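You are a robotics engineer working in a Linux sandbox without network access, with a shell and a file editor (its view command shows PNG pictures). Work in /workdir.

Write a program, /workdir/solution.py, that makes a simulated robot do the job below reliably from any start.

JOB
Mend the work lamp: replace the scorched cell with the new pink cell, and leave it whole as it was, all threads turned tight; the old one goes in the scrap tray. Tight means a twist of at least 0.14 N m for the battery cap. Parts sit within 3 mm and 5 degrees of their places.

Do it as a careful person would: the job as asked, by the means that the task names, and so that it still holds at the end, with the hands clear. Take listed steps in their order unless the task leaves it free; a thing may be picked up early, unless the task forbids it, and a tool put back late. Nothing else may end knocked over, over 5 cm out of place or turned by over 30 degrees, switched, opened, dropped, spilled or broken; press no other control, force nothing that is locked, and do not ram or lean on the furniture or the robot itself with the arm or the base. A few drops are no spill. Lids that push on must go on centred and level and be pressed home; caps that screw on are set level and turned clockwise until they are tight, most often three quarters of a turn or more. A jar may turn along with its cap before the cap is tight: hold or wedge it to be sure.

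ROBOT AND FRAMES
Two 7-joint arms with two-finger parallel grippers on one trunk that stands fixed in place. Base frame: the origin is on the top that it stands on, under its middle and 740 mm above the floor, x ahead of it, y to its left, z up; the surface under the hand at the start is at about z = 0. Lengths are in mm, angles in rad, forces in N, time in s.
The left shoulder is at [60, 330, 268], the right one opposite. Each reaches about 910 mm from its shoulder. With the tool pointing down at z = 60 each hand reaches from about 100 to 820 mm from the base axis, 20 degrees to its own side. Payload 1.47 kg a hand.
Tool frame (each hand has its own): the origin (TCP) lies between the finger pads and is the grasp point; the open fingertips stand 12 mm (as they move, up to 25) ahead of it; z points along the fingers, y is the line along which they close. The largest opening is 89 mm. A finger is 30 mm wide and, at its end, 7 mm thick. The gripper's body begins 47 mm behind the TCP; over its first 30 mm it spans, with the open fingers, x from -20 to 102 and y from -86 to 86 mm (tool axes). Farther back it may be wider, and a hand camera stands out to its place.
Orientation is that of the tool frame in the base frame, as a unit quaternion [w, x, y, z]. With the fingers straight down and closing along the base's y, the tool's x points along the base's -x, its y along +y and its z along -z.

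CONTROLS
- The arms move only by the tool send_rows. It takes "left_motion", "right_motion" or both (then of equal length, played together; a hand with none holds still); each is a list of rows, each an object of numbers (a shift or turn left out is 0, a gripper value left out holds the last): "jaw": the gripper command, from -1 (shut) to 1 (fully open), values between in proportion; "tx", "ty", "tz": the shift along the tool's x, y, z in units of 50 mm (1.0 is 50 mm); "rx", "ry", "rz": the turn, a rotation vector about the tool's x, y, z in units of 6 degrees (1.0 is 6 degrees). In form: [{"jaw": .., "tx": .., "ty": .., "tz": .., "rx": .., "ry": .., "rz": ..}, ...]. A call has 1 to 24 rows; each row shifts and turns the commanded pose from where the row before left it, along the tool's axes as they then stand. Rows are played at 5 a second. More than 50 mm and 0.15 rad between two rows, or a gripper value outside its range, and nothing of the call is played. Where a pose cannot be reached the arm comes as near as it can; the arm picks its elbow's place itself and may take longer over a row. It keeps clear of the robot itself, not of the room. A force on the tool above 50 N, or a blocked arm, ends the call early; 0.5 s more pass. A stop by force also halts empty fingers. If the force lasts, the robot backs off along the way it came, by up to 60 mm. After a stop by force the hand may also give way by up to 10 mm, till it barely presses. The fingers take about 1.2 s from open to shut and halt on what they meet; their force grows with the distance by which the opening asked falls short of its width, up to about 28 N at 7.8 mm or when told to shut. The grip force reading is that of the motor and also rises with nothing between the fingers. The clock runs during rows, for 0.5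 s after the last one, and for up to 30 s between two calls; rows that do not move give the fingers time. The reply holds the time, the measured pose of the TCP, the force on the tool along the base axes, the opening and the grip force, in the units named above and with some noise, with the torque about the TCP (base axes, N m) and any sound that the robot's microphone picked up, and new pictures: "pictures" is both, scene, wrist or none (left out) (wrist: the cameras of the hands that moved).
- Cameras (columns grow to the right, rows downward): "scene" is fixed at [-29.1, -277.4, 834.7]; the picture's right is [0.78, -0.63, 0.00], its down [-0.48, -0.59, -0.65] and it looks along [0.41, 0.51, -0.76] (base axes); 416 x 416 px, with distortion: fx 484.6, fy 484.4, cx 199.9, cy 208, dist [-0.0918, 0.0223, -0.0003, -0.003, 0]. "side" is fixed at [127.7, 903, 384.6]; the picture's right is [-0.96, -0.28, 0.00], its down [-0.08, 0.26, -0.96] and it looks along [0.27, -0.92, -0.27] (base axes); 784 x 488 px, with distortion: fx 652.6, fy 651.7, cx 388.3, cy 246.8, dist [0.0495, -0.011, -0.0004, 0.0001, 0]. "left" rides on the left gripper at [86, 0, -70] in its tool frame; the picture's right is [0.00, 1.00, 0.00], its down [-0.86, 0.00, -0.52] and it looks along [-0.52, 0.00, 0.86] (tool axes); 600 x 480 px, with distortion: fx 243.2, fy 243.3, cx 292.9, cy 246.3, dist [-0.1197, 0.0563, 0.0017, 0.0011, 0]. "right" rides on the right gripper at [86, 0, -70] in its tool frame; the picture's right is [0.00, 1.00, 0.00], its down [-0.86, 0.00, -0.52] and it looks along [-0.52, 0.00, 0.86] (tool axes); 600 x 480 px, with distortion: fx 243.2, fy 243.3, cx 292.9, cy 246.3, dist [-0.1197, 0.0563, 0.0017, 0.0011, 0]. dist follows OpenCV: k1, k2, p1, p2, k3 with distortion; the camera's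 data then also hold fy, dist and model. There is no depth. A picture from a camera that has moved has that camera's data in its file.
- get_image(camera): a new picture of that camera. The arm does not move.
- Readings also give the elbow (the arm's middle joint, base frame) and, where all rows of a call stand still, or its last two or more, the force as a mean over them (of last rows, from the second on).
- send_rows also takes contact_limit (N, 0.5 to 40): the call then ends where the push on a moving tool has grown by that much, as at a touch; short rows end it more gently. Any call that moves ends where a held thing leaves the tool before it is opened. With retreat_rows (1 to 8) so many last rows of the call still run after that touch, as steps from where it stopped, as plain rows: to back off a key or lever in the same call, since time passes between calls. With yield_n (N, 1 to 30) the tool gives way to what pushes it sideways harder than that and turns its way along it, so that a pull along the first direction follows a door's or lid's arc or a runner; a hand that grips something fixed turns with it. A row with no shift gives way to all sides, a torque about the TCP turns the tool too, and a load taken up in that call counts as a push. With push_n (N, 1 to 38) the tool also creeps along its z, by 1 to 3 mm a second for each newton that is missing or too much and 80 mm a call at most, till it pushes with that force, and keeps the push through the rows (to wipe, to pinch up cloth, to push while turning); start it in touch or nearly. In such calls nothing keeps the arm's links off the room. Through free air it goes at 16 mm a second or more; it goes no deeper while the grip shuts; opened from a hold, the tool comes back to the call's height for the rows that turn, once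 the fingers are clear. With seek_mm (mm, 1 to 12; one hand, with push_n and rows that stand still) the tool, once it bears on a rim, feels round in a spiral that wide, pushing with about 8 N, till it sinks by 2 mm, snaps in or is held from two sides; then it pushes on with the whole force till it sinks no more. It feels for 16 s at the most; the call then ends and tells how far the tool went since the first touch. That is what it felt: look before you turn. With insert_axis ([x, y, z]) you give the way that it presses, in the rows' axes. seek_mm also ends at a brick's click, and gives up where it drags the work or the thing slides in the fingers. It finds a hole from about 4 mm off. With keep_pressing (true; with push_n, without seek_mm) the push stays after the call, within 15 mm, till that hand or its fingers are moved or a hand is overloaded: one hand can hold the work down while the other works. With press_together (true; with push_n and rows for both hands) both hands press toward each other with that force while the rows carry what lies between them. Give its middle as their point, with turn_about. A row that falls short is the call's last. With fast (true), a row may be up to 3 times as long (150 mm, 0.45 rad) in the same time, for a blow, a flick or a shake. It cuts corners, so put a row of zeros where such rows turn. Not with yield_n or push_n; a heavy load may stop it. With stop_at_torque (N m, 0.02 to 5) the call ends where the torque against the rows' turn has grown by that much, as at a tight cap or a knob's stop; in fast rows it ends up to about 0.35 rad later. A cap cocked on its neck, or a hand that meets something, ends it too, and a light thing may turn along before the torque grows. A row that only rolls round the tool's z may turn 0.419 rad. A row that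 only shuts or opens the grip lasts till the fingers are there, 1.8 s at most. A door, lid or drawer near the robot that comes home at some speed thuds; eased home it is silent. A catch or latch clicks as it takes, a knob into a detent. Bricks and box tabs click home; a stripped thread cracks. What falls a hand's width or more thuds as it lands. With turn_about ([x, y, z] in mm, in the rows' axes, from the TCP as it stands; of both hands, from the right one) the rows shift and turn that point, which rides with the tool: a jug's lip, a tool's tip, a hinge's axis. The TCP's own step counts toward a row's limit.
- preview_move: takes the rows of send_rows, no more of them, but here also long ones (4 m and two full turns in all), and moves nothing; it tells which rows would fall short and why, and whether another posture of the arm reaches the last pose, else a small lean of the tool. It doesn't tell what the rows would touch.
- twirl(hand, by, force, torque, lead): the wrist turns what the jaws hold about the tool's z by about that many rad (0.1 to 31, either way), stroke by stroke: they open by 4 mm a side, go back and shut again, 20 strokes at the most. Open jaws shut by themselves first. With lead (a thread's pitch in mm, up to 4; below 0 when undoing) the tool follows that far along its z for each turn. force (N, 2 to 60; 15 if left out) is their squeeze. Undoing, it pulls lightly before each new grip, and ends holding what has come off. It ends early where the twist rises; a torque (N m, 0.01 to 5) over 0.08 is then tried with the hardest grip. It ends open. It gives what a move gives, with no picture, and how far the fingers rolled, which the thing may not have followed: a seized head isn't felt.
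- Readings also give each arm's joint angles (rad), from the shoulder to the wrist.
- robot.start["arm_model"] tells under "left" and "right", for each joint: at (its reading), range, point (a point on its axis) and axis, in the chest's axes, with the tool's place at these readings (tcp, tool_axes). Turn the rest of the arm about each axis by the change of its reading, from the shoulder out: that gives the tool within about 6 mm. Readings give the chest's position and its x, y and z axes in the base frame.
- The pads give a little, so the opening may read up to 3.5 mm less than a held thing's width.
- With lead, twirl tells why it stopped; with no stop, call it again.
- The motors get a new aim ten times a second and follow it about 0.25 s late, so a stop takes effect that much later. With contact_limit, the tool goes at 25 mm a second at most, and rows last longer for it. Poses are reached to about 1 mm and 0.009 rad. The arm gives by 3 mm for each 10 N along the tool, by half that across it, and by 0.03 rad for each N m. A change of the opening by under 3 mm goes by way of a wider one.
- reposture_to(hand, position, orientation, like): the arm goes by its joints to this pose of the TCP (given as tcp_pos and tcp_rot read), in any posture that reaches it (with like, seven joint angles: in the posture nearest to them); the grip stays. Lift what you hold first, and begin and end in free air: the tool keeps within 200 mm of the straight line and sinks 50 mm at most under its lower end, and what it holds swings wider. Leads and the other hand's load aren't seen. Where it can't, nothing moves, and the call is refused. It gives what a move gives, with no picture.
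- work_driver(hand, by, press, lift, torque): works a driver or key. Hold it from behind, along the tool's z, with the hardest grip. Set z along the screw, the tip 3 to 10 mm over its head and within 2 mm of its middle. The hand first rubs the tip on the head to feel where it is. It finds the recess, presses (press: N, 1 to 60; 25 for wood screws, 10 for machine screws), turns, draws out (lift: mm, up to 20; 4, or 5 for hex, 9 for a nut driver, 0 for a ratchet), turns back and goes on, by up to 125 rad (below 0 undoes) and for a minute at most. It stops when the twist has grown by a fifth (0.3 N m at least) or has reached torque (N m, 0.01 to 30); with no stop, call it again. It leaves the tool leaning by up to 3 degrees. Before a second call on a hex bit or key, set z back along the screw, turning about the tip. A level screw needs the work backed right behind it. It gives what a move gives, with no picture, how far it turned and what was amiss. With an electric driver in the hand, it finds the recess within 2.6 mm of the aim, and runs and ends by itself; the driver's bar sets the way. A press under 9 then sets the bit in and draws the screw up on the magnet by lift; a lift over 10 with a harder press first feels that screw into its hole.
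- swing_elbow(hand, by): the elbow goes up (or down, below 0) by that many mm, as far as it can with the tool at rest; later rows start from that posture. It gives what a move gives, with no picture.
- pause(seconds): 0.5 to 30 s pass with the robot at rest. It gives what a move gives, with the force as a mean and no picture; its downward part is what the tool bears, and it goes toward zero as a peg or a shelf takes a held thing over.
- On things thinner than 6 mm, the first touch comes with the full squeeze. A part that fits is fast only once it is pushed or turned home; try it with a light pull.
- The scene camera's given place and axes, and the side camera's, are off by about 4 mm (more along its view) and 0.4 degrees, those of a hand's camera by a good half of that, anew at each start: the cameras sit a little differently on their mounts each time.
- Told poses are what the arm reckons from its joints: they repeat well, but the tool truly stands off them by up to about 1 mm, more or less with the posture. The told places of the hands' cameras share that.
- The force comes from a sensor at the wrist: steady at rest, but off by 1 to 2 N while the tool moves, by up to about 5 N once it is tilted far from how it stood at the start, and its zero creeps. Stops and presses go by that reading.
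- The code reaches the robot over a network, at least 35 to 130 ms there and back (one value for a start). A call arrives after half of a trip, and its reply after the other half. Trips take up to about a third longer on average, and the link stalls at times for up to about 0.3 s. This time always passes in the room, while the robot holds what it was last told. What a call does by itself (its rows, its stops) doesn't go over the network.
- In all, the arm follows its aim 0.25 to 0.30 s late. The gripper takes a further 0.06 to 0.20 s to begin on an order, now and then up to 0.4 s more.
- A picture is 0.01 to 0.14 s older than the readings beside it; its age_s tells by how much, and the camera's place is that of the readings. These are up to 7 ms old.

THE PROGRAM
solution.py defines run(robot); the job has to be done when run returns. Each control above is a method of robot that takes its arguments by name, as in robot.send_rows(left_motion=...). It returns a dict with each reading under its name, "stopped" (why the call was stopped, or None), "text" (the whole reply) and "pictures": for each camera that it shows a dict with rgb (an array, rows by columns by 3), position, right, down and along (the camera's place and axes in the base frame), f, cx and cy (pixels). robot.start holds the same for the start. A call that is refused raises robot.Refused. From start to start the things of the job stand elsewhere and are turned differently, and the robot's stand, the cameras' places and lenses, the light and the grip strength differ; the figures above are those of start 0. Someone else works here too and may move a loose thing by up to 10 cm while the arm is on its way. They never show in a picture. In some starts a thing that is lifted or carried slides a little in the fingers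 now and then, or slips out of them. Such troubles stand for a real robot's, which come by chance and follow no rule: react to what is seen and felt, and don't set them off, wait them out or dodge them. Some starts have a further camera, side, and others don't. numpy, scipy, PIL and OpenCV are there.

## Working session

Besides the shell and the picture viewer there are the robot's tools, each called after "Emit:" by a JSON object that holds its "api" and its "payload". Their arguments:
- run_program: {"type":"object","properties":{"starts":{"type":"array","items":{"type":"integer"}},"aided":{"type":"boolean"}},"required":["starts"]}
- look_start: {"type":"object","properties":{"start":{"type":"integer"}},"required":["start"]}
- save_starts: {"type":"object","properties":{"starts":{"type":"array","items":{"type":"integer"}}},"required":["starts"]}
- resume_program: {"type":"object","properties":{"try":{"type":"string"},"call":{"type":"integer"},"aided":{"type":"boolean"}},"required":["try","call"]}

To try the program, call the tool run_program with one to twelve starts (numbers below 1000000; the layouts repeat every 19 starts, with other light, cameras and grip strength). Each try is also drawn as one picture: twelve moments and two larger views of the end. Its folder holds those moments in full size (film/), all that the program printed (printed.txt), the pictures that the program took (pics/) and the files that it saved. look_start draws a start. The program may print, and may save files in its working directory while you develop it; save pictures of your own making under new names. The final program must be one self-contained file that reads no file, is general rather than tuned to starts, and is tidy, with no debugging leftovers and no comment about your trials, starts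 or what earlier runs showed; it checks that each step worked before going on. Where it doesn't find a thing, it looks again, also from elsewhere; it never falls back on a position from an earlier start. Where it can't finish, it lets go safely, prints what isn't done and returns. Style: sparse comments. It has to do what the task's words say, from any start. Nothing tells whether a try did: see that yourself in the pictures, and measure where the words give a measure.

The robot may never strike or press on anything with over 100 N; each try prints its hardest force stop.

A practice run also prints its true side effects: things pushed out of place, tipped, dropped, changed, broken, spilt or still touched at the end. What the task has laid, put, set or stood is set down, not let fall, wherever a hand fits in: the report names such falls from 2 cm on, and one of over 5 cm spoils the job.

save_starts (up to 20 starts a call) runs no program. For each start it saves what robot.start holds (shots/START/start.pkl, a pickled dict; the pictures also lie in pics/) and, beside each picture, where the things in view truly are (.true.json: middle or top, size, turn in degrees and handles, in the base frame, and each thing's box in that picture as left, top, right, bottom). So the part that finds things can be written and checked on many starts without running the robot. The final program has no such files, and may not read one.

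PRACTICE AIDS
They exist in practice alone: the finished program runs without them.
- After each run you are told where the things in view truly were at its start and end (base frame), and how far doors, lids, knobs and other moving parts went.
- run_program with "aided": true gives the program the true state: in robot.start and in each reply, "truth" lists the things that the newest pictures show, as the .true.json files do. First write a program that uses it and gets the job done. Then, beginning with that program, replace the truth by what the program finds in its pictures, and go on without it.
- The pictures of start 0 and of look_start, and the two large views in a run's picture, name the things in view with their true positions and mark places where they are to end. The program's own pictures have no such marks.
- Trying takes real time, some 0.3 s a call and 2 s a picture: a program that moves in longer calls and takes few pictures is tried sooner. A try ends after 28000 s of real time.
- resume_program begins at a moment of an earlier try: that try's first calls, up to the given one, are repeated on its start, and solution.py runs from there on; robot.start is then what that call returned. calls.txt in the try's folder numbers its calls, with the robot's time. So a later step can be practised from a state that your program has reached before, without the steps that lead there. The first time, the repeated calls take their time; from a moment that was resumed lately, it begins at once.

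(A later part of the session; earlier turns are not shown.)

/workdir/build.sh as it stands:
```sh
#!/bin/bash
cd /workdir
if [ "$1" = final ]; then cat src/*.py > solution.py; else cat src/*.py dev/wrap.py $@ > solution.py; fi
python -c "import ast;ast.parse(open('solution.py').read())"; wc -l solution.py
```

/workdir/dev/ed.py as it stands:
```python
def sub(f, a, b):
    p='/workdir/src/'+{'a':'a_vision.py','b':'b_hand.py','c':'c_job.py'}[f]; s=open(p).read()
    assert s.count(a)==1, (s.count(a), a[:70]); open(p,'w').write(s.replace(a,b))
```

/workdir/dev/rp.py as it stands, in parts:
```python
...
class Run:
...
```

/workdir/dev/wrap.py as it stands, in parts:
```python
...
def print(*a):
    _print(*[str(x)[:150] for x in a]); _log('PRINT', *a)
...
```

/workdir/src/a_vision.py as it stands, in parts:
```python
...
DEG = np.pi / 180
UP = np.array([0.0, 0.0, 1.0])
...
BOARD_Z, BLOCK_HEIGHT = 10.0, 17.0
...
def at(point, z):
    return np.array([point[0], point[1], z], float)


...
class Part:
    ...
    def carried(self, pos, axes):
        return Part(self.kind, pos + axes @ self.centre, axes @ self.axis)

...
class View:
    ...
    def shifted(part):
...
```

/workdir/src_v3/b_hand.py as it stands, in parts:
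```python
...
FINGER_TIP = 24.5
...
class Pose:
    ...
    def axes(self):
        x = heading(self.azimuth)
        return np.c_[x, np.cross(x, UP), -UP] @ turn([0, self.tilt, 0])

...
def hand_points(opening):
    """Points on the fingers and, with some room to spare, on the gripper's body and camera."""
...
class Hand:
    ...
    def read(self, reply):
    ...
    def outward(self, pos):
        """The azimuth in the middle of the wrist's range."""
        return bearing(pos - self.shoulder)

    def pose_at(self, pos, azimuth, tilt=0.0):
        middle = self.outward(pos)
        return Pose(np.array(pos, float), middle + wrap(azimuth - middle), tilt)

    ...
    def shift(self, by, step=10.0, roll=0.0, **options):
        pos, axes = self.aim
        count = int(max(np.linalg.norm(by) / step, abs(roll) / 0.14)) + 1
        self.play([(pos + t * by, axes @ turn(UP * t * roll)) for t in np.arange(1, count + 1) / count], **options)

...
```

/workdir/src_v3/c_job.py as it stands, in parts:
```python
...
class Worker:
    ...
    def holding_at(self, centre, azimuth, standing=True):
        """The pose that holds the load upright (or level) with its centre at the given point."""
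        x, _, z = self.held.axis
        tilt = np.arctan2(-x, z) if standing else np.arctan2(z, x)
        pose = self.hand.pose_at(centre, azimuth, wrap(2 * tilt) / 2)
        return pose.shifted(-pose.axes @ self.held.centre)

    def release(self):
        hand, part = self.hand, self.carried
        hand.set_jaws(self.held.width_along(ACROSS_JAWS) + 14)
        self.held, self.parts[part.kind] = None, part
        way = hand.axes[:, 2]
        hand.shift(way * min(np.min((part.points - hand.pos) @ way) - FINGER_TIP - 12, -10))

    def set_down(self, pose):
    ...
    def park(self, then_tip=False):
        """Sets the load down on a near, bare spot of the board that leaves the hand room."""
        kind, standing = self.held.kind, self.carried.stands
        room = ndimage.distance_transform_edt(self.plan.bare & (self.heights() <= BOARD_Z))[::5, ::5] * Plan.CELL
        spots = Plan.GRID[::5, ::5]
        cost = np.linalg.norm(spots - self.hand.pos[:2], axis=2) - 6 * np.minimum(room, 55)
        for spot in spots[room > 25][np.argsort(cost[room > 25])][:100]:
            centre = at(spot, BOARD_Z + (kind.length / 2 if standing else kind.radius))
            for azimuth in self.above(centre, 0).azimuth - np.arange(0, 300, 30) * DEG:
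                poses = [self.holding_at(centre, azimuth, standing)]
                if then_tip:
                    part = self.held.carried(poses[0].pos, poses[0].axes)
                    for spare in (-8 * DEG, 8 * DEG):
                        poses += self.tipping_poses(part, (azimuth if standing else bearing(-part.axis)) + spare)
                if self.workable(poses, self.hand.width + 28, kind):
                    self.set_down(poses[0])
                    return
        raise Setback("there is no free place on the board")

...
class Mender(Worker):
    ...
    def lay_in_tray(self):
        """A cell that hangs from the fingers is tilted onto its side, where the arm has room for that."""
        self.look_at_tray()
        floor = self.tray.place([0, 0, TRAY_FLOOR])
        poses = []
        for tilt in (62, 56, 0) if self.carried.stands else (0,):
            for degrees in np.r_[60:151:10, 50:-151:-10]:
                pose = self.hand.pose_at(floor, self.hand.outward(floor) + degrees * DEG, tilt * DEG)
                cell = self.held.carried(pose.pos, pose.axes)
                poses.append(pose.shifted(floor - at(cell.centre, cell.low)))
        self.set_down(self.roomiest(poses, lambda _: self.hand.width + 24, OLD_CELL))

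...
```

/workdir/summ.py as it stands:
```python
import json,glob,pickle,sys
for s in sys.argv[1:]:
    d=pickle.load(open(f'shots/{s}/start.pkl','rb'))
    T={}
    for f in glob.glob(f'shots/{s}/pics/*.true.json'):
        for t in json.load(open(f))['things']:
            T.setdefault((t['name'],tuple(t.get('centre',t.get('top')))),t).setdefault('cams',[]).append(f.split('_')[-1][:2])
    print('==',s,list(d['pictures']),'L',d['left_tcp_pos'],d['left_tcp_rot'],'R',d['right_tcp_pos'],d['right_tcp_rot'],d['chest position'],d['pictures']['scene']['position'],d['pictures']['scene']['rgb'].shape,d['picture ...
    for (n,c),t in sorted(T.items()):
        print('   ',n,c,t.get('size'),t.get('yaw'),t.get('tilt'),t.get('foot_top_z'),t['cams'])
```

```bash
cd /workdir && python - <<'EOF'
exec(open('dev/ed.py').read())
sub('c','''        way = hand.axes[:, 2]
        hand.shift(way * min(np.min((part.points - hand.pos) @ way) - FINGER_TIP - 12, -10))
''','''        hand.shift(UP * max(part.high - hand.pos[2] + FINGER_TIP + 12, 10))
''')
sub('c','''    def release(self):
''','''    def resting_on(self, point, azimuth, tilt=0.0):
        """The pose that holds the load over a point, with its lowest edge level with it."""
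        pose = self.hand.pose_at(point, azimuth, tilt)
        load = self.held.carried(pose.pos, pose.axes)
        return pose.shifted(point - at(load.centre, load.low))

    def release(self):
''')
sub('c','''                poses = [self.holding_at(centre, azimuth, standing)]
''','''                poses = [self.holding_at(centre, azimuth, standing)]
                if np.min(hand_points(0) @ poses[0].axes[2]) + poses[0].pos[2] < BOARD_Z:
                    poses = [self.resting_on(at(spot, BOARD_Z), azimuth)]
''')
sub('c','''        poses = []
        for tilt in (62, 56, 0) if self.carried.stands else (0,):
            for degrees in np.r_[60:151:10, 50:-151:-10]:
                pose = self.hand.pose_at(floor, self.hand.outward(floor) + degrees * DEG, tilt * DEG)
                cell = self.held.carried(pose.pos, pose.axes)
                poses.append(pose.shifted(floor - at(cell.centre, cell.low)))
''','''        poses = [self.resting_on(floor, self.hand.outward(floor) + degrees * DEG, tilt * DEG)
                 for tilt in ((62, 56, 0) if self.carried.stands else (0,))
                 for degrees in np.r_[60:151:10, 50:-151:-10]]
''')
EOF
./build.sh dev/drops.py
```

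```text
1527 solution.py
```

Emit:
{"api": "run_program", "payload": {"starts": [50,55,56,57,58,59,60,61], "aided": true}}

```text
start 50: the program ran to its end; ended at 793 s after 450 calls; force stops 0; side effects: none; picture: runs/016_start50/film.png
truly, at the start (base frame, mm): pink cell middle [312.0, -206.0, 10.0], turned 177.0 degrees; battery cap middle [322.0, 70.0, 79.0], turned -90.0 degrees; scrap tin top [352.0, 267.0, 14.0], turned -90.0 degrees; work lamp middle [320.0, 92.0, 40.0], turned -90.0 degrees; scrap tray middle [352.0, 267.0, 25.0], turned -90.0 degrees; repair board middle [367.0, 92.0, 13.0], turned -90.0 degrees; blue t-shirt middle [329.0, -350.0, 25.0], its own corners (two of the hem, then the upper outer ends) [[328.0, -265.0, 2.0], [296.0, -349.0, 14.0], [429.0, -328.0, 1.0], [255.0, -335.0, 1.0]], the middle of its top edge [416.0, -417.0, 3.0], 19% lying open; work lamp leaflet middle [647.0, 176.0, 133.0], turned -89.0 degrees
truly, at the end (base frame, mm): pink cell middle [319.0, 70.0, 53.0], turned 105.0 degrees; battery cap middle [319.0, 70.0, 79.0], turned 15.0 degrees; scorched cell middle [354.0, 264.0, 25.0], turned 34.0 degrees; scrap tin top [352.0, 267.0, 14.0], turned -90.0 degrees; scrap tray middle [352.0, 267.0, 25.0], turned -90.0 degrees; work lamp middle [316.0, 92.0, 40.0], turned -88.0 degrees; repair board middle [367.0, 92.0, 13.0], turned -90.0 degrees; folded t-shirt middle [317.0, 535.0, 52.0], turned -90.0 degrees; folded t-shirt middle [322.0, 530.0, 31.0], turned -89.0 degrees; folded t-shirt middle [325.0, 534.0, 10.0], turned -91.0 degrees; work lamp leaflet middle [647.0, 176.0, 133.0], turned -89.0 degrees
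Setback: injected drop A
Setback: injected drop B
Setback: injected drop C
Setback: injected drop D
The lamp is mended.

start 55: the program ran to its end; ended at 708 s after 423 calls; force stops 0; side effects: none; picture: runs/016_start55/film.png
truly, at the start (base frame, mm): pink cell middle [393.0, -34.0, 45.0], turned 162.0 degrees; battery cap middle [322.0, 70.0, 79.0], turned -90.0 degrees; scrap tin top [352.0, 267.0, 14.0], turned -90.0 degrees; scrap tray middle [352.0, 267.0, 25.0], turned -90.0 degrees; work lamp middle [320.0, 92.0, 40.0], turned -90.0 degrees; work lamp leaflet middle [627.0, 35.0, 133.0], turned -93.0 degrees; folded t-shirt middle [318.0, 535.0, 52.0], turned -90.0 degrees; repair board middle [367.0, 92.0, 13.0], turned -90.0 degrees; folded t-shirt middle [322.0, 530.0, 31.0], turned -89.0 degrees; folded t-shirt middle [325.0, 534.0, 10.0], turned -91.0 degrees; blue t-shirt middle [329.0, -351.0, 25.0], its own corners (two of the hem, then the upper outer ends) [[328.0, -265.0, 2.0], [296.0, -349.0, 14.0], [428.0, -328.0, 1.0], [255.0, -335.0, 1.0]], the middle of its top edge [416.0, -417.0, 3.0], 19% lying open
truly, at the end (base frame, mm): pink cell middle [322.0, 71.0, 53.0], turned -127.0 degrees; battery cap middle [322.0, 71.0, 79.0], turned 81.0 degrees; scorched cell middle [364.0, 280.0, 24.0], turned 33.0 degrees; scrap tin top [352.0, 267.0, 14.0], turned -90.0 degrees; scrap tray middle [352.0, 267.0, 25.0], turned -90.0 degrees; work lamp middle [321.0, 93.0, 40.0], turned -90.0 degrees; repair board middle [367.0, 92.0, 13.0], turned -90.0 degrees; folded t-shirt middle [318.0, 535.0, 52.0], turned -90.0 degrees; folded t-shirt middle [322.0, 530.0, 31.0], turned -89.0 degrees; folded t-shirt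 middle [325.0, 534.0, 10.0], turned -91.0 degrees; work lamp leaflet middle [627.0, 35.0, 133.0], turned -93.0 degrees
Setback: injected drop A
Setback: injected drop B
Setback: injected drop C
Setback: injected drop D
The lamp is mended.

start 56: the program ran to its end; ended at 1281 s after 770 calls; force stops 11, the hardest at 68 N; side effects: work lamp was pushed out of place; picture: runs/016_start56/film.png
truly, at the start (base frame, mm): pink cell middle [260.0, -151.0, 45.0], turned -61.0 degrees; battery cap middle [322.0, 20.0, 79.0], turned -90.0 degrees; scrap tin top [352.0, 217.0, 14.0], turned -90.0 degrees; scrap tray middle [352.0, 217.0, 25.0], turned -90.0 degrees; work lamp middle [320.0, 42.0, 40.0], turned -90.0 degrees; repair board middle [367.0, 42.0, 13.0], turned -90.0 degrees; folded t-shirt middle [317.0, 485.0, 52.0], turned -90.0 degrees; folded t-shirt middle [322.0, 480.0, 31.0], turned -89.0 degrees; work lamp leaflet middle [638.0, 99.0, 133.0], turned -87.0 degrees; blue t-shirt middle [329.0, -400.0, 25.0], its own corners (two of the hem, then the upper outer ends) [[328.0, -315.0, 2.0], [296.0, -399.0, 14.0], [429.0, -378.0, 1.0], [255.0, -385.0, 1.0]], the middle of its top edge [416.0, -467.0, 3.0], 19% lying open
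truly, at the end (base frame, mm): pink cell middle [321.0, 144.0, 53.0], turned -49.0 degrees; battery cap middle [321.0, 144.0, 82.0], turned -54.0 degrees; scorched cell middle [449.0, 192.0, 25.0], turned 61.0 degrees; scrap tin top [468.0, 202.0, 14.0], turned -63.0 degrees; folded t-shirt middle [317.0, 485.0, 52.0], turned -90.0 degrees; folded t-shirt middle [322.0, 480.0, 31.0], turned -89.0 degrees; folded t-shirt middle [325.0, 484.0, 10.0], turned -91.0 degrees; repair board middle [367.0, 42.0, 13.0], turned -90.0 degrees; blue t-shirt middle [329.0, -400.0, 25.0], its own corners (two of the hem, then the upper outer ends) [[328.0, -315.0, 2.0], [296.0, -399.0, 14.0], [429.0, -378.0, 1.0], [255.0, -385.0, 1.0]], the middle of its top edge [416.0, -467.0, 3.0], 19% lying open; work lamp middle [316.0, 166.0, 40.0], turned -82.0 degrees
Setback: injected drop A
Setback: injected drop B
Setback: injected drop C
Setback: injected drop D
Setback: the lamp is not in sight
Setback: stopped in row 24 (right hand): the force on the tool passed its limit at 52 N (the readings are from after the stop); the commanded pose is 
Setback: stopped in row 5 (right hand): the force on the tool passed its limit at 54 N (the readings are from after the stop); the commanded pose is n
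Setback: the lamp is not in sight
Setback: stopped in row 3 (right hand): the force on the tool passed its limit at 50 N (the readings are from after the stop); the commanded pose is n
Setback: stopped in row 3 (right hand): the force on the tool passed its limit at 61 N (the readings are from after the stop); the commanded pose is n
Setback: the lamp is not in sight
Setback: stopped in row 24 (right hand): the force on the tool passed its limit at 50 N (the readings are from after the stop); the commanded pose is 
Setback: stopped in row 4 (right hand): the force on the tool passed its limit at 56 N (the readings are from after the stop); the commanded pose is n
Setback: a pose is out of reach
Setback: the lamp is not in sight
Setback: stopped in row 5 (right hand): the force on the tool passed its limit at 50 N (the readings are from after the stop); the commanded pose is n
Setback: stopped in row 5 (right hand): the force on the tool passed its limit at 50 N (the readings are from after the stop); the commanded pose is n
Setback: the lamp is not in sight
Setback: stopped in row 1 (right hand): the force on the tool passed its limit at 52 N (the readings are from after the stop); the commanded pose is n
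Setback: stopped in row 3 (right hand): the force on the tool passed its limit at 51 N (the readings are from after the stop); the commanded pose is n
Setback: the lamp is not in sight
Setback: a pose is out of reach
Setback: stopped in row 2 (right hand): the force on the tool passed its limit at 68 N (the readings are from after the stop); the commanded pose is n
Setback: the lamp is not in sight
Setback: stopped in row 21 (right hand): the arm was blocked; the commanded pose is now the measured one
Setback: stopped in row 3 (right hand): the arm was blocked; the commanded pose is now the measured one
Not done: screwing the cap back on tight; checking the scrap tray

start 57: the program ran to its end; ended at 505 s after 325 calls; force stops 0; side effects: none; picture: runs/016_start57/film.png
truly, at the start (base frame, mm): pink cell middle [419.0, -103.0, 45.0], turned 105.0 degrees; battery cap middle [322.0, 70.0, 79.0], turned -90.0 degrees; scrap tin top [352.0, 267.0, 14.0], turned -90.0 degrees; work lamp leaflet middle [646.0, 214.0, 133.0], turned -90.0 degrees; scrap tray middle [352.0, 267.0, 25.0], turned -90.0 degrees; folded t-shirt middle [317.0, 535.0, 52.0], turned -90.0 degrees; folded t-shirt middle [322.0, 530.0, 31.0], turned -89.0 degrees; folded t-shirt middle [325.0, 534.0, 10.0], turned -91.0 degrees; work lamp middle [320.0, 92.0, 40.0], turned -90.0 degrees; repair board middle [367.0, 92.0, 13.0], turned -90.0 degrees; blue t-shirt middle [329.0, -350.0, 25.0], its own corners (two of the hem, then the upper outer ends) [[328.0, -265.0, 2.0], [296.0, -349.0, 14.0], [429.0, -328.0, 1.0], [255.0, -335.0, 1.0]], the middle of its top edge [416.0, -417.0, 3.0], 19% lying open
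truly, at the end (base frame, mm): pink cell middle [320.0, 71.0, 53.0], turned 109.0 degrees; battery cap middle [320.0, 71.0, 79.0], turned 21.0 degrees; scorched cell middle [354.0, 268.0, 24.0], turned -146.0 degrees; scrap tin top [352.0, 271.0, 14.0], turned -91.0 degrees; scrap tray middle [352.0, 271.0, 25.0], turned -91.0 degrees; work lamp middle [318.0, 93.0, 40.0], turned -90.0 degrees; repair board middle [367.0, 93.0, 13.0], turned -90.0 degrees; folded t-shirt middle [317.0, 535.0, 52.0], turned -90.0 degrees; folded t-shirt middle [322.0, 530.0, 31.0], turned -89.0 degrees; folded t-shirt middle [325.0, 534.0, 10.0], turned -91.0 degrees; work lamp leaflet middle [646.0, 214.0, 133.0], turned -90.0 degrees
Setback: injected drop A
Setback: injected drop B
Setback: injected drop C
Setback: injected drop D
The lamp is mended.

start 58: the program ran to its end; ended at 656 s after 382 calls; force stops 0; side effects: none; picture: runs/016_start58/film.png
truly, at the start (base frame, mm): pink cell middle [371.0, -210.0, 45.0], turned -125.0 degrees; battery cap middle [322.0, -30.0, 79.0], turned -90.0 degrees; scrap tin top [352.0, 167.0, 14.0], turned -90.0 degrees; scrap tray middle [352.0, 167.0, 25.0], turned -90.0 degrees; work lamp middle [320.0, -8.0, 40.0], turned -90.0 degrees; repair board middle [367.0, -8.0, 13.0], turned -90.0 degrees; work lamp leaflet middle [629.0, 48.0, 133.0], turned -96.0 degrees; folded t-shirt middle [318.0, 435.0, 52.0], turned -90.0 degrees; folded t-shirt middle [322.0, 430.0, 31.0], turned -89.0 degrees; blue t-shirt middle [329.0, -451.0, 25.0], its own corners (two of the hem, then the upper outer ends) [[328.0, -365.0, 2.0], [296.0, -449.0, 14.0], [428.0, -428.0, 1.0], [255.0, -435.0, 1.0]], the middle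 of its top edge [416.0, -517.0, 3.0], 19% lying open
truly, at the end (base frame, mm): pink cell middle [321.0, -31.0, 53.0], turned -101.0 degrees; battery cap middle [321.0, -31.0, 79.0], turned 104.0 degrees; scorched cell middle [347.0, 173.0, 24.0], turned -150.0 degrees; scrap tin top [352.0, 168.0, 14.0], turned -90.0 degrees; scrap tray middle [352.0, 168.0, 25.0], turned -90.0 degrees; work lamp middle [320.0, -9.0, 40.0], turned -90.0 degrees; repair board middle [367.0, -8.0, 13.0], turned -90.0 degrees; folded t-shirt middle [318.0, 435.0, 52.0], turned -90.0 degrees; folded t-shirt middle [322.0, 430.0, 31.0], turned -89.0 degrees; folded t-shirt middle [325.0, 434.0, 10.0], turned -91.0 degrees; work lamp leaflet middle [629.0, 48.0, 133.0], turned -96.0 degrees
Setback: injected drop A
Setback: injected drop B
Setback: injected drop C
Setback: injected drop D
The lamp is mended.

start 59: the program ran to its end; ended at 663 s after 399 calls; force stops 0; side effects: none; picture: runs/016_start59/film.png
truly, at the start (base frame, mm): pink cell middle [253.0, -131.0, 45.0], turned -170.0 degrees; battery cap middle [322.0, -30.0, 79.0], turned -90.0 degrees; scrap tin top [352.0, 167.0, 14.0], turned -90.0 degrees; scrap tray middle [352.0, 167.0, 25.0], turned -90.0 degrees; work lamp middle [320.0, -8.0, 40.0], turned -90.0 degrees; repair board middle [367.0, -8.0, 13.0], turned -90.0 degrees; work lamp leaflet middle [616.0, -41.0, 133.0], turned -90.0 degrees; blue t-shirt middle [329.0, -451.0, 25.0], its own corners (two of the hem, then the upper outer ends) [[328.0, -365.0, 2.0], [296.0, -449.0, 14.0], [428.0, -428.0, 1.0], [255.0, -435.0, 1.0]], the middle of its top edge [416.0, -517.0, 3.0], 19% lying open; folded t-shirt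 middle [318.0, 435.0, 52.0], turned -90.0 degrees; folded t-shirt middle [322.0, 430.0, 31.0], turned -89.0 degrees
truly, at the end (base frame, mm): pink cell middle [320.0, -30.0, 53.0], turned -115.0 degrees; battery cap middle [320.0, -30.0, 79.0], turned 52.0 degrees; scorched cell middle [340.0, 174.0, 25.0], turned -150.0 degrees; scrap tin top [352.0, 167.0, 14.0], turned -90.0 degrees; scrap tray middle [352.0, 167.0, 25.0], turned -90.0 degrees; work lamp middle [319.0, -8.0, 40.0], turned -90.0 degrees; repair board middle [367.0, -8.0, 13.0], turned -90.0 degrees; folded t-shirt middle [318.0, 435.0, 52.0], turned -90.0 degrees; folded t-shirt middle [322.0, 430.0, 31.0], turned -89.0 degrees; folded t-shirt middle [325.0, 434.0, 10.0], turned -91.0 degrees; work lamp leaflet middle [616.0, -41.0, 133.0], turned -90.0 degrees
Setback: injected drop A
Setback: injected drop B
Setback: injected drop C
Setback: the pink cell is not between the fingers
Setback: injected drop D
The lamp is mended.

start 60: the program ran to its end; ended at 597 s after 366 calls; force stops 0; side effects: none; picture: runs/016_start60/film.png
truly, at the start (base frame, mm): pink cell middle [407.0, -199.0, 45.0], turned 137.0 degrees; battery cap middle [322.0, 20.0, 79.0], turned -90.0 degrees; scrap tin top [352.0, 217.0, 14.0], turned -90.0 degrees; scrap tray middle [352.0, 217.0, 25.0], turned -90.0 degrees; work lamp leaflet middle [638.0, 145.0, 133.0], turned -88.0 degrees; work lamp middle [320.0, 42.0, 40.0], turned -90.0 degrees; repair board middle [367.0, 42.0, 13.0], turned -90.0 degrees; blue t-shirt middle [329.0, -401.0, 25.0], its own corners (two of the hem, then the upper outer ends) [[328.0, -315.0, 2.0], [296.0, -399.0, 14.0], [428.0, -378.0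, 1.0], [255.0, -385.0, 1.0]], the middle of its top edge [416.0, -467.0, 3.0], 19% lying open; folded t-shirt middle [318.0, 485.0, 52.0], turned -90.0 degrees; folded t-shirt middle [322.0, 480.0, 31.0], turned -89.0 degrees; folded t-shirt middle [325.0, 484.0, 10.0], turned -91.0 degrees
truly, at the end (base frame, mm): pink cell middle [320.0, 20.0, 53.0], turned 123.0 degrees; battery cap middle [321.0, 20.0, 79.0], turned 49.0 degrees; scorched cell middle [345.0, 228.0, 25.0], turned -149.0 degrees; scrap tin top [352.0, 217.0, 14.0], turned -90.0 degrees; scrap tray middle [352.0, 217.0, 25.0], turned -90.0 degrees; work lamp middle [319.0, 42.0, 40.0], turned -88.0 degrees; repair board middle [367.0, 42.0, 13.0], turned -90.0 degrees; folded t-shirt middle [318.0, 485.0, 52.0], turned -90.0 degrees; folded t-shirt middle [322.0, 480.0, 31.0], turned -89.0 degrees; work lamp leaflet middle [638.0, 145.0, 133.0], turned -88.0 degrees; folded t-shirt middle [325.0, 484.0, 10.0], turned -91.0 degrees
Setback: injected drop A
Setback: a pose is out of reach
Setback: injected drop B
Setback: injected drop C
Setback: injected drop D
The lamp is mended.

start 61: the program ran to its end; ended at 606 s after 363 calls; force stops 0; side effects: none; picture: runs/016_start61/film.png
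truly, at the start (base frame, mm): pink cell middle [320.0, -169.0, 45.0], turned -145.0 degrees; battery cap middle [322.0, 20.0, 79.0], turned -90.0 degrees; scrap tin top [352.0, 217.0, 14.0], turned -90.0 degrees; scrap tray middle [352.0, 217.0, 25.0], turned -90.0 degrees; work lamp middle [320.0, 42.0, 40.0], turned -90.0 degrees; repair board middle [367.0, 42.0, 13.0], turned -90.0 degrees; work lamp leaflet middle [607.0, 150.0, 133.0], turned -91.0 degrees; folded t-shirt middle [317.0, 485.0, 52.0], turned -90.0 degrees; blue t-shirt middle [329.0, -400.0, 25.0], its own corners (two of the hem, then the upper outer ends) [[328.0, -315.0, 2.0], [296.0, -399.0, 14.0], [429.0, -378.0, 1.0], [255.0, -385.0, 1.0]], the middle of its top edge [416.0, -467.0, 3.0], 19% lying open; folded t-shirt middle [322.0, 480.0, 31.0], turned -89.0 degrees; folded t-shirt middle [325.0, 484.0, 10.0], turned -91.0 degrees
truly, at the end (base frame, mm): pink cell middle [320.0, 20.0, 53.0], turned 151.0 degrees; battery cap middle [321.0, 20.0, 79.0], turned 44.0 degrees; scorched cell middle [351.0, 216.0, 25.0], turned -149.0 degrees; scrap tin top [352.0, 218.0, 14.0], turned -90.0 degrees; scrap tray middle [352.0, 218.0, 25.0], turned -90.0 degrees; work lamp middle [318.0, 42.0, 40.0], turned -88.0 degrees; repair board middle [367.0, 42.0, 13.0], turned -90.0 degrees; work lamp leaflet middle [607.0, 150.0, 133.0], turned -91.0 degrees; folded t-shirt middle [317.0, 485.0, 52.0], turned -90.0 degrees; folded t-shirt middle [322.0, 480.0, 31.0], turned -89.0 degrees; folded t-shirt middle [325.0, 484.0, 10.0], turned -91.0 degrees
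Setback: injected drop A
Setback: a pose is out of reach
Setback: injected drop B
Setback: injected drop C
Setback: injected drop D
The lamp is mended.
```

```bash
cd /workdir && python dev/summ.py '016_start56' | cut -c1-900; grep -n "PRINT" runs/016_start56/log.txt | head -12 | cut -c1-200; python dev/tr3.py 016_start56 D 95 'work lamp' 'tray' | sed 's/work\[6[^ ]* [^ ]* [^ ]*//' | cut -c1-150 | tail -70
```

```text
016_start56 [1, 17, 4, 85, 114, 60, 61, 424] taps 4 twist -0.24 0.03 F 46 168:sc[2 0 48] 219:pi[0 1 46]2 221:pi[0 1 45]2 238:lamp[-1 -2 2] 371:ba[2 0 19] 373:ba[2 0 19] 396:ba[-1 1 17]1 398:ba[-1 1 17]1 421:ba[2 1 16]1 423:ba[3 1 16]1 444:lamp[0 3 0] 445:lamp[-2 -5 0] 446:pi[2 0 47] 446:ba[2 0 16] 447:lamp[-3 23 0] 448:pi[2 -1 46] 448:ba[2 0 16] 449:lamp[-41 -150 0] 450:pi[2 -1 47] 450:ba[2 0 16] 451:lamp[0 300 0] 452:pi[2 0 46] 452:ba[2 1 16] 453:lamp[-27 -150 0] 454:pi[2 0 47] 454:ba[2 0 17] 455:lamp[108 1 0] 456:pi[2 -1 48] 456:ba[2 0 17] 457:lamp[-43 -243 -13] 458:pi[1 -1 46] 458:ba[2 0 16] 459:lamp[-50 418 12] 460:lamp[-3 35 1] 461:pi[2 -1 47] 461:ba[3 0 17] 463:lamp[80 -98 19] 463:tray[76 -15 14] 465:lamp[-2 0 -1] 465:tray[2 1 1] 466:lamp[4 -2 -1] 468:lamp[0 1 -2] 469:lamp[-8 4 -2] 493:lamp[-2 1 1] 494:pi[1 0 49] 494:ba[1 0 19] 495:lamp[-7 20 0] 496:pi[1 1 48] 496:ba[1 0 18] 497:la
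141:PRINT DROP A [385.8, 12.9, 84.5] 0.0 [('pink cell', [260.0, -151.0, 45.0], 0), ('battery cap', [445.0, 17.0, 28.0], 90)]
143:PRINT Setback: injected drop A
238:PRINT DROP B [331.7, 220.6, 139.2] 0.0 [('pink cell', [260.0, -151.0, 45.0], 0), ('battery cap', [445.0, 17.0, 28.0], 90), ('scorched cell', [333.0, 155.0, 45.0], 0)]
240:PRINT Setback: injected drop B
412:PRINT DROP C [305.3, -27.5, 152.1] 0.0 [('pink cell', [294.0, -55.0, 45.0], 0), ('battery cap', [445.0, 17.0, 28.0], 90), ('scorched cell', [334.0, 217.0, 24.0], 90)]
414:PRINT Setback: injected drop C
762:PRINT DROP D [372.9, -23.3, 105.0] 0.0 [('pink cell', [321.0, 18.0, 53.0], 0), ('battery cap', [399.0, -35.0, 25.0], 0)]
764:PRINT Setback: injected drop D
1022:PRINT Setback: the lamp is not in sight
1025:PRINT Setback: stopped in row 24 (right hand): the force on the tool passed its limit at 52 N (the readings are from after the stop); the commanded pose is now the measured one
1028:PRINT Setback: stopped in row 5 (right hand): the force on the tool passed its limit at 54 N (the readings are from after the stop); the commanded pose is now the measured one
1134:PRINT Setback: the lamp is not in sight
384 IMG 
385 inspect>travel [321, 20, 161] az-180 t0 F0 w49 j [0.1, 0.0, 0.9, -2.2]  
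386 IMG 
     = measure_part <battery cap c[321.29 22.66 83.02] a[0. 0. 1.] low 68.5> 0.8s
387 grip>set_jaws [321, 20, 161] az-180 t-0 F0 w53 j [0.1, 0.0, 0.9, -2.2]  
388 grip>travel [321, 22, 140] az-180 t0 F1 w53 j [0.1, -0.0, 0.8, -2.2]  
389 grip>travel [322, 23, 137] az-180 t0 F1 w53 j [0.1, -0.0, 0.8, -2.2]  
390 IMG 
391 grip>feel [321, 23, 105] az-180 t0 F1 w53 j [0.1, -0.0, 0.7, -2.2]  
392 grip>feel [321, 23, 102] az-180 t0 F1 w53 j [0.1, -0.0, 0.7, -2.2]  
393 shut_on>set_jaws [321, 23, 102] az-180 t-0 F2 w34 j [0.1, -0.0, 0.7, -2.2]  
394 bring_over_neck>travel [321, 23, 128] az-180 t-0 F1 w34 j [0.1, -0.0, 0.8, -2.2]  
395 bring_over_neck>travel [322, 17, 155] az-180 t0 F1 w34 j [0.1, 0.0, 0.9, -2.2]  
396 IMG 
     = find_lamp [<neck[320.81 20.41 10. ] -80.7> #74 #37] 0.1s
397 bring_over_neck>travel [321, 20, 155] az-180 t-0 F1 w34 j [0.1, 0.0, 0.9, -2.2]  
398 IMG 
     = find_lamp [<neck[321.49 20.89 10. ] -80.6> #72 #37] 0.1s
399 set_cap_on>line_up [321, 21, 132] az-180 t-0 F1 w34 j [0.1, -0.0, 0.8, -2.2]  
400 set_cap_on>line_up [321, 21, 129] az-180 t0 F1 w34 j [0.1, -0.0, 0.8, -2.2]  
401 set_cap_on>line_up [321, 21, 126] az-180 t-0 F0 w34 j [0.1, -0.0, 0.8, -2.2]  
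402 set_cap_on>feel [322, 22, 102] az-180 t-0 F1 w34 j [0.1, -0.0, 0.7, -2.2] ! 
403 release>set_jaws [322, 22, 102] az-180 t-0 F1 w48 j [0.1, -0.0, 0.7, -2.2]  
404 set_cap_on>release [322, 21, 135] az-180 t0 F1 w48 j [0.1, -0.0, 0.8, -2.2]  
405 look_at_lamp>travel [321, 21, 140] az-180 t0 F1 w48 j [0.1, -0.0, 0.8, -2.2]  
406 look_at_lamp>travel [351, 21, 140] az-180 t0 F1 w48 j [0.1, -0.0, 0.8, -2.3]  
407 IMG 
     = find_lamp [<neck[321.47 17.1 10. ] -80.9> #86 #49] 0.1s
408 inspect>travel [322, 21, 160] az105 t0 F1 w48 j [0.1, 0.0, 0.9, -0.9]  
409 IMG 
410 inspect>travel [323, 22, 159] az180 t0 F1 w48 j [0.2, 0.0, 0.9, -2.2]  
411 IMG 
     = measure_part <battery cap c[324.11 23.66 81.06] a[0. 0. 1.] low 66.6> 0.8s
412 grip>set_jaws [323, 22, 159] az180 t0 F1 w52 j [0.2, 0.0, 0.9, -2.2]  
413 grip>travel [324, 24, 140] az180 t0 F1 w52 j [0.2, 0.0, 0.8, -2.2]  
414 grip>travel [325, 24, 135] az180 t0 F0 w52 j [0.2, -0.0, 0.8, -2.2]  
415 IMG 
416 grip>feel [324, 24, 103] az-180 t-0 F1 w52 j [0.2, -0.0, 0.7, -2.2]  
417 grip>feel [325, 24, 100] az-180 t-0 F0 w52 j [0.2, -0.0, 0.7, -2.2]  
418 shut_on>set_jaws [324, 23, 100] az-180 t-0 F2 w35 j [0.2, -0.0, 0.7, -2.2]  
419 bring_over_neck>travel [324, 24, 130] az-180 t-0 F1 w35 j [0.2, -0.0, 0.8, -2.2]  
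420 bring_over_neck>travel [321, 17, 155] az-180 t-0 F1 w35 j [0.2, -0.0, 0.9, -2.2]  
421 IMG 
     = find_lamp [<neck[321.2 20.53 10. ] -80.7> #73 #37] 0.1s
422 bring_over_neck>travel [322, 20, 155] az180 t-1 F1 w35 j [0.2, -0.0, 0.9, -2.2]  
423 IMG 
     = find_lamp [<neck[321.55 20.73 10. ] -80.7> #74 #39] 0.1s
424 set_cap_on>line_up [322, 20, 132] az180 t-1 F1 w35 j [0.2, -0.0, 0.8, -2.2]  
425 set_cap_on>line_up [322, 20, 129] az180 t-0 F1 w35 j [0.2, -0.0, 0.8, -2.2]  
426 set_cap_on>line_up [321, 22, 126] az180 t-0 F1 w35 j [0.2, -0.0, 0.8, -2.2]  
427 set_cap_on>feel [322, 22, 100] az180 t-0 F1 w35 j [0.2, -0.0, 0.7, -2.2] ! 
428 release>set_jaws [322, 22, 100] az180 t-0 F1 w49 j [0.2, -0.0, 0.7, -2.2]  
429 set_cap_on>release [322, 22, 132] az180 t-0 F1 w49 j [0.2, -0.0, 0.8, -2.2]  
430 look_at_lamp>travel [321, 22, 140] az180 t-0 F1 w49 j [0.2, -0.0, 0.8, -2.2]  
431 look_at_lamp>travel [352, 21, 140] az180 t0 F1 w49 j [0.2, -0.0, 0.8, -2.3]  
432 IMG 
     = find_lamp [<neck[321.29 17.2 10. ] -81.1> #77 #49] 0.0s
433 inspect>travel [322, 22, 158] az105 t0 F1 w49 j [0.2, 0.0, 0.9, -0.9]  
434 IMG 
435 inspect>travel [322, 22, 158] az-180 t-0 F1 w49 j [0.2, 0.0, 0.9, -2.2]  
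436 IMG 
     = measure_part <battery cap c[322.73 20.71 80.66] a[0. 0. 1.] low 66.2> 0.6s
437 grip>set_jaws [322, 22, 158] az-180 t-0 F1 w53 j [0.2, 0.0, 0.9, -2.2]  
438 grip>travel [323, 21, 140] az-180 t0 F1 w53 j [0.2, -0.0, 0.8, -2.2]  
439 grip>travel [323, 21, 135] az-180 t-0 F0 w53 j [0.2, -0.0, 0.8, -2.2]  
440 IMG 
441 grip>feel [323, 20, 102] az-180 t0 F1 w53 j [0.2, -0.0, 0.7, -2.2]  
442 grip>feel [323, 20, 100] az-180 t0 F0 w53 j [0.2, -0.0, 0.7, -2.2]  
443 shut_on>set_jaws [324, 19, 100] az180 t0 F5 w34 j [0.2, -0.0, 0.7, -2.2]  work[319, 41, 40]/0 scra[352, 217, 25]/0 
444 bring_over_neck>travel [324, 21, 130] az-180 t-0 F3 w34 j [0.2, -0.0, 0.8, -2.2]  work[319, 43, 70]/0 scra[352, 217, 25]/0 
```

```bash
cd /workdir && cat > dev/tr4.py <<'EOF'
__name__='x'; exec(open('dev/rp.py').read())
r=Run(sys.argv[1]); last=None
lines={int(l.split()[0]):l.split()[2] for l in r.log.split('\n') if re.match(r'\d+ ',l)}
for i in range(int(sys.argv[2]),min(int(sys.argv[3])+1,len(r.calls))):
    tr=[f"{t['name'][-4:]}{[int(x) for x in t['centre']]}y{t['yaw']:.0f}/{t['tilt']}" for w in sys.argv[4:] for t in r.calls[i][2].get('truth') or [] if t['name'].endswith(w)]
    if tr and tr!=last: print(i,'>'.join([x for x in lines.get(i,'').split('>') if x not in('play','shift','pass_through','look')][-2:]),*tr); last=tr
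EOF
python dev/tr4.py 016_start56 0 446 lamp | tr '\n' ';'; echo; grep -n "find_lamp\|MOUNT\|calibrate" runs/016_start56/log.txt | head -48 | sed 's/ \+/ /g' | cut -c1-100 | tr '\n' ';'; python dev/tr4.py 016_start56 368 446 cap; python dev/rp.py 016_start56 373 382 384 398 407 409
```

```text
0  lamp[320, 42, 40]y-90/0;34 turn_cap>screw lamp[321, 42, 40]y-90/0;36 turn_cap>screw lamp[320, 42, 40]y-90/0;42 turn_cap>screw lamp[321, 42, 40]y-90/0;48 shut_on>set_jaws lamp[320, 42, 40]y-90/0;49 turn_cap>screw lamp[321, 42, 40]y-90/0;50 turn_cap>screw lamp[320, 42, 40]y-90/0;51 turn_cap>screw lamp[320, 42, 40]y-89/0;121 look_at_tray>travel lamp[320, 41, 40]y-89/0;238 fit_new_cell>feel lamp[319, 40, 40]y-88/0;443 shut_on>set_jaws lamp[319, 41, 40]y-88/0;444 bring_over_neck>travel lamp[319, 43, 70]y-88/0;445 bring_over_neck>travel lamp[317, 38, 95]y-88/0;
7: = find_lamp [<neck[323.7 18.67 10. ] -89.7> #98 #14] 0.1s;13: = find_lamp [<neck[323.37 19.52 10. ] -89.7> #71 #15] 0.1s;19: = find_lamp [<neck[323.11 20.43 10. ] -89.6> #74 #30] 0.1s;25: = find_lamp [<neck[323.32 21.11 10. ] -89.6> #78 #43] 0.1s;31: = find_lamp [<neck[322.43 18.39 10. ] -89.9> #116 #59] 0.1s;37: = find_lamp [<neck[320.31 19.28 10. ] -89.7> #105 #56] 0.0s;43: = find_lamp [<neck[320.76 21.65 10. ] -89.7> #84 #38] 0.1s;49: = find_lamp [<neck[320.05 19.31 10. ] -89.6> #84 #39] 0.0s;55: = find_lamp [<neck[322.08 18.27 10. ] -89.9> #94 #40] 0.0s;56: = calibrate [<neck[321.65 19.93 10. ] -83.2> [-9.46 -1.45 -0.41 -0. 0.07 -0.1 ] 0.22666837953784;57:MOUNT [-9.462657769612473, -1.4508586464775581, -0.40849463157493615, -0.0022395482618884142, 0.0;78: = find_lamp [<neck[321.66 18.89 10. ] -83.2> #82 #47] 0.1s;161: = find_lamp [<neck[321.81 18.32 10. ] -81.6> #76 #47] 0.1s;229: = find_lamp [<neck[321.75 18.51 10. ] -81.7>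 #75 #47] 0.1s;258: = find_lamp [<neck[321.66 17.96 10. ] -82.1> #101 #46] 0.1s;385: = find_lamp [<neck[321.73 18.07 10. ] -82.1> #104 #48] 0.1s;432: = find_lamp [<neck[321.54 18.07 10. ] -82.1> #110 #47] 0.1s;479: = find_lamp [<neck[321.49 21.61 10. ] -82.1> #70 #35] 0.1s;487: = find_lamp [<neck[321.49 21.64 10. ] -82.1> #71 #37] 0.0s;514: = find_lamp [<neck[321.55 16.94 10. ] -80.7> #74 #48] 0.1s;522: = find_lamp [<neck[321.32 17.1 10. ] -80.7> #74 #47] 0.1s;782: = find_lamp [<neck[321.16 17.12 10. ] -80.7> #80 #48] 0.1s;813: = find_lamp [<neck[321.11 20.5 10. ] -80.6> #73 #36] 0.1s;820: = find_lamp [<neck[321.58 20.53 10. ] -80.7> #73 #38] 0.1s;834: = find_lamp [<neck[321.74 17.16 10. ] -80.8> #60 #49] 0.1s;866: = find_lamp [<neck[320.81 20.41 10. ] -80.7> #74 #37] 0.1s;873: = find_lamp [<neck[321.49 20.89 10. ] -80.6> #72 #37] 0.1s;887: = find_lamp [<neck[321.47 17.1 10. ] -80.9> #86 #49] 0.1s;919: = find_lamp [<neck[321.2 20.53 10. ] -80.7> #73 #37] 0.1s;926: = find_lamp [<neck[321.55 20.73 10. ] -80.7> #74 #39] 0.1s;940: = find_lamp [<neck[321.29 17.2 10. ] -81.1> #77 #49] 0.0s;972: = find_lamp None 0.0s;979: = find_lamp None 0.0s;986: = find_lamp None 0.0s;993: = find_lamp None 0.0s;1000: = find_lamp None 0.0s;1007: = find_lamp None 0.1s;1014: = find_lamp None 0.0s;1021: = find_lamp None 0.0s;1044: = find_lamp None 0.0s;1051: = find_lamp [<neck[326.09 160.85 10. ] -67.5> #66 #14] 0.1s;1058: = find_lamp [<neck[338.87 157.08 10. ] -67.8> #88 #55] 0.1s;1089: = find_lamp None 0.0s;1095: = find_lamp None 0.0s;1101: = find_lamp None 0.0s;1107: = find_lamp None 0.0s;1113: = find_lamp None 0.0s;1120: = find_lamp None 0.0s;368 shut_on>set_jaws  cap[399, -33, 25]y-122/0
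369 bring_over_neck>travel  cap[399, -33, 33]y-122/0
370 bring_over_neck>travel  cap[320, 18, 136]y-122/0
372 bring_over_neck>travel  cap[320, 21, 137]y-122/0
374 set_cap_on>line_up  cap[321, 21, 113]y-122/0
375 set_cap_on>line_up  cap[320, 20, 110]y-122/0
376 set_cap_on>line_up  cap[321, 20, 108]y-122/0
377 set_cap_on>feel  cap[320, 21, 85]y-122/0
378 release>set_jaws  cap[320, 22, 84]y-122/3
393 shut_on>set_jaws  cap[323, 23, 84]y-130/1
394 bring_over_neck>travel  cap[323, 23, 111]y-130/1
395 bring_over_neck>travel  cap[323, 17, 138]y-130/1
396 set_cap_on>bring_over_neck  cap[323, 18, 138]y-130/1
397 bring_over_neck>travel  cap[322, 21, 138]y-130/1
399 set_cap_on>line_up  cap[323, 21, 114]y-130/1
400 set_cap_on>line_up  cap[323, 21, 112]y-130/1
401 set_cap_on>line_up  cap[323, 21, 109]y-130/1
402 set_cap_on>feel  cap[323, 22, 84]y-130/1
403 release>set_jaws  cap[323, 21, 84]y-128/3
418 shut_on>set_jaws  cap[322, 23, 84]y-126/1
419 bring_over_neck>travel  cap[322, 24, 114]y-126/1
420 bring_over_neck>travel  cap[319, 17, 139]y-126/1
421 set_cap_on>bring_over_neck  cap[319, 18, 139]y-126/1
422 bring_over_neck>travel  cap[319, 21, 139]y-127/1
424 set_cap_on>line_up  cap[319, 21, 116]y-127/1
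425 set_cap_on>line_up  cap[320, 21, 113]y-127/1
426 set_cap_on>line_up  cap[319, 22, 110]y-127/1
427 set_cap_on>feel  cap[320, 22, 85]y-127/1
428 release>set_jaws  cap[321, 19, 83]y-130/0
444 bring_over_neck>travel  cap[322, 21, 114]y-130/0
445 bring_over_neck>travel  cap[320, 17, 139]y-130/0
```

View /workdir/v/m.jpg

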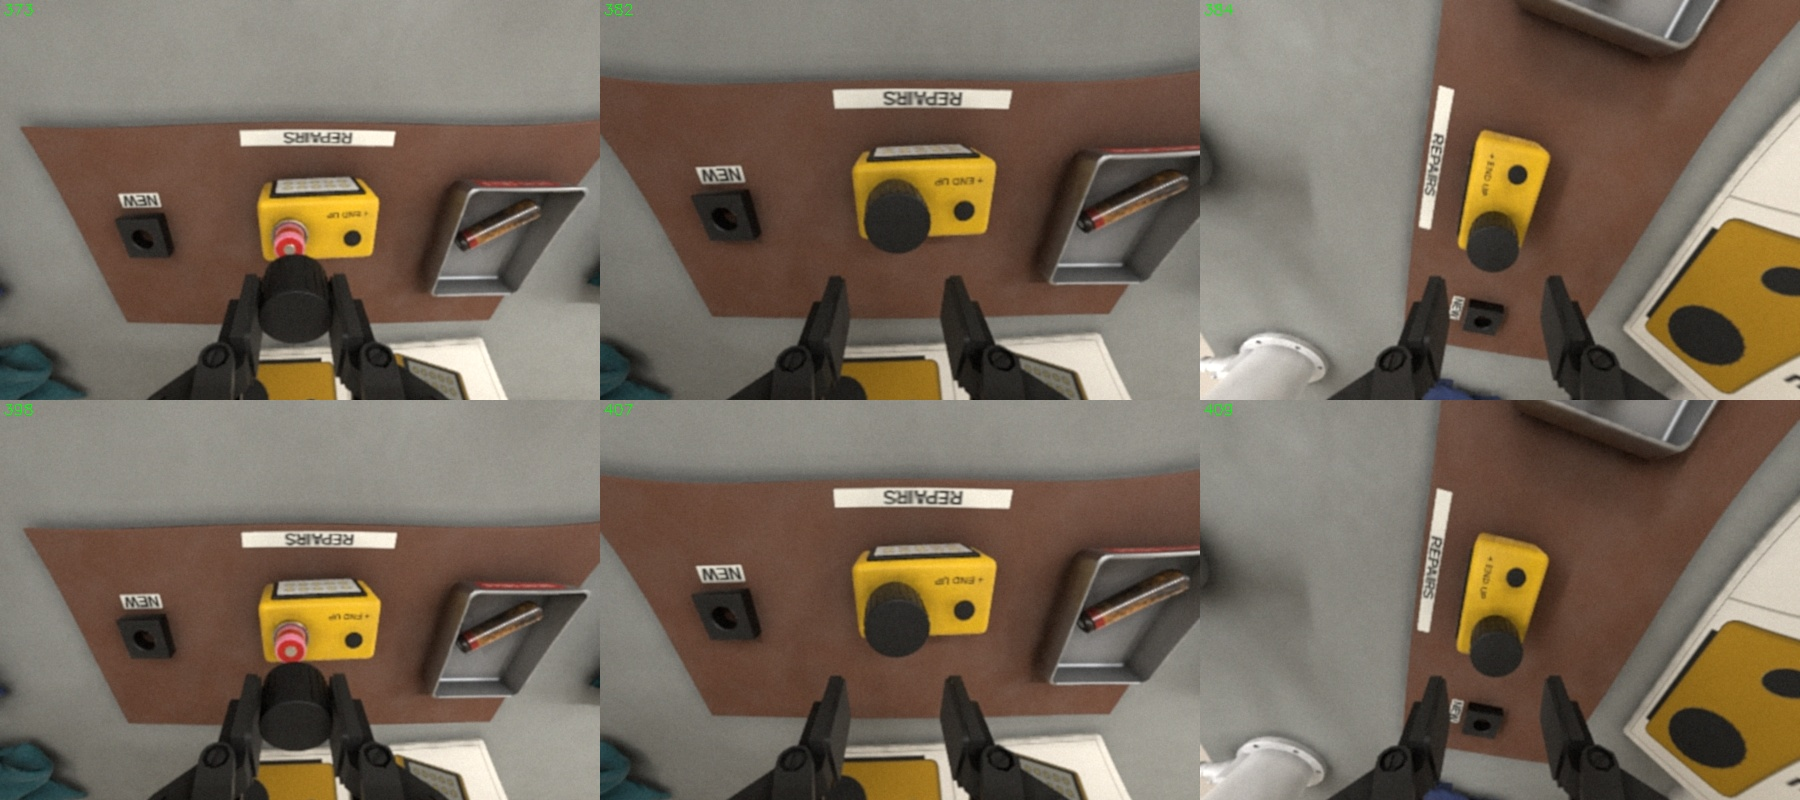

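```bash
cd /workdir && grep -h "= calibrate" runs/0{09,1?}_*/log.txt | sed 's/ \+/ /g; s/.*\] \(-[0-9.]*\)> /\1 /' | cut -c1-58 | column -c 200
```

```text
bash: column: command not found
```

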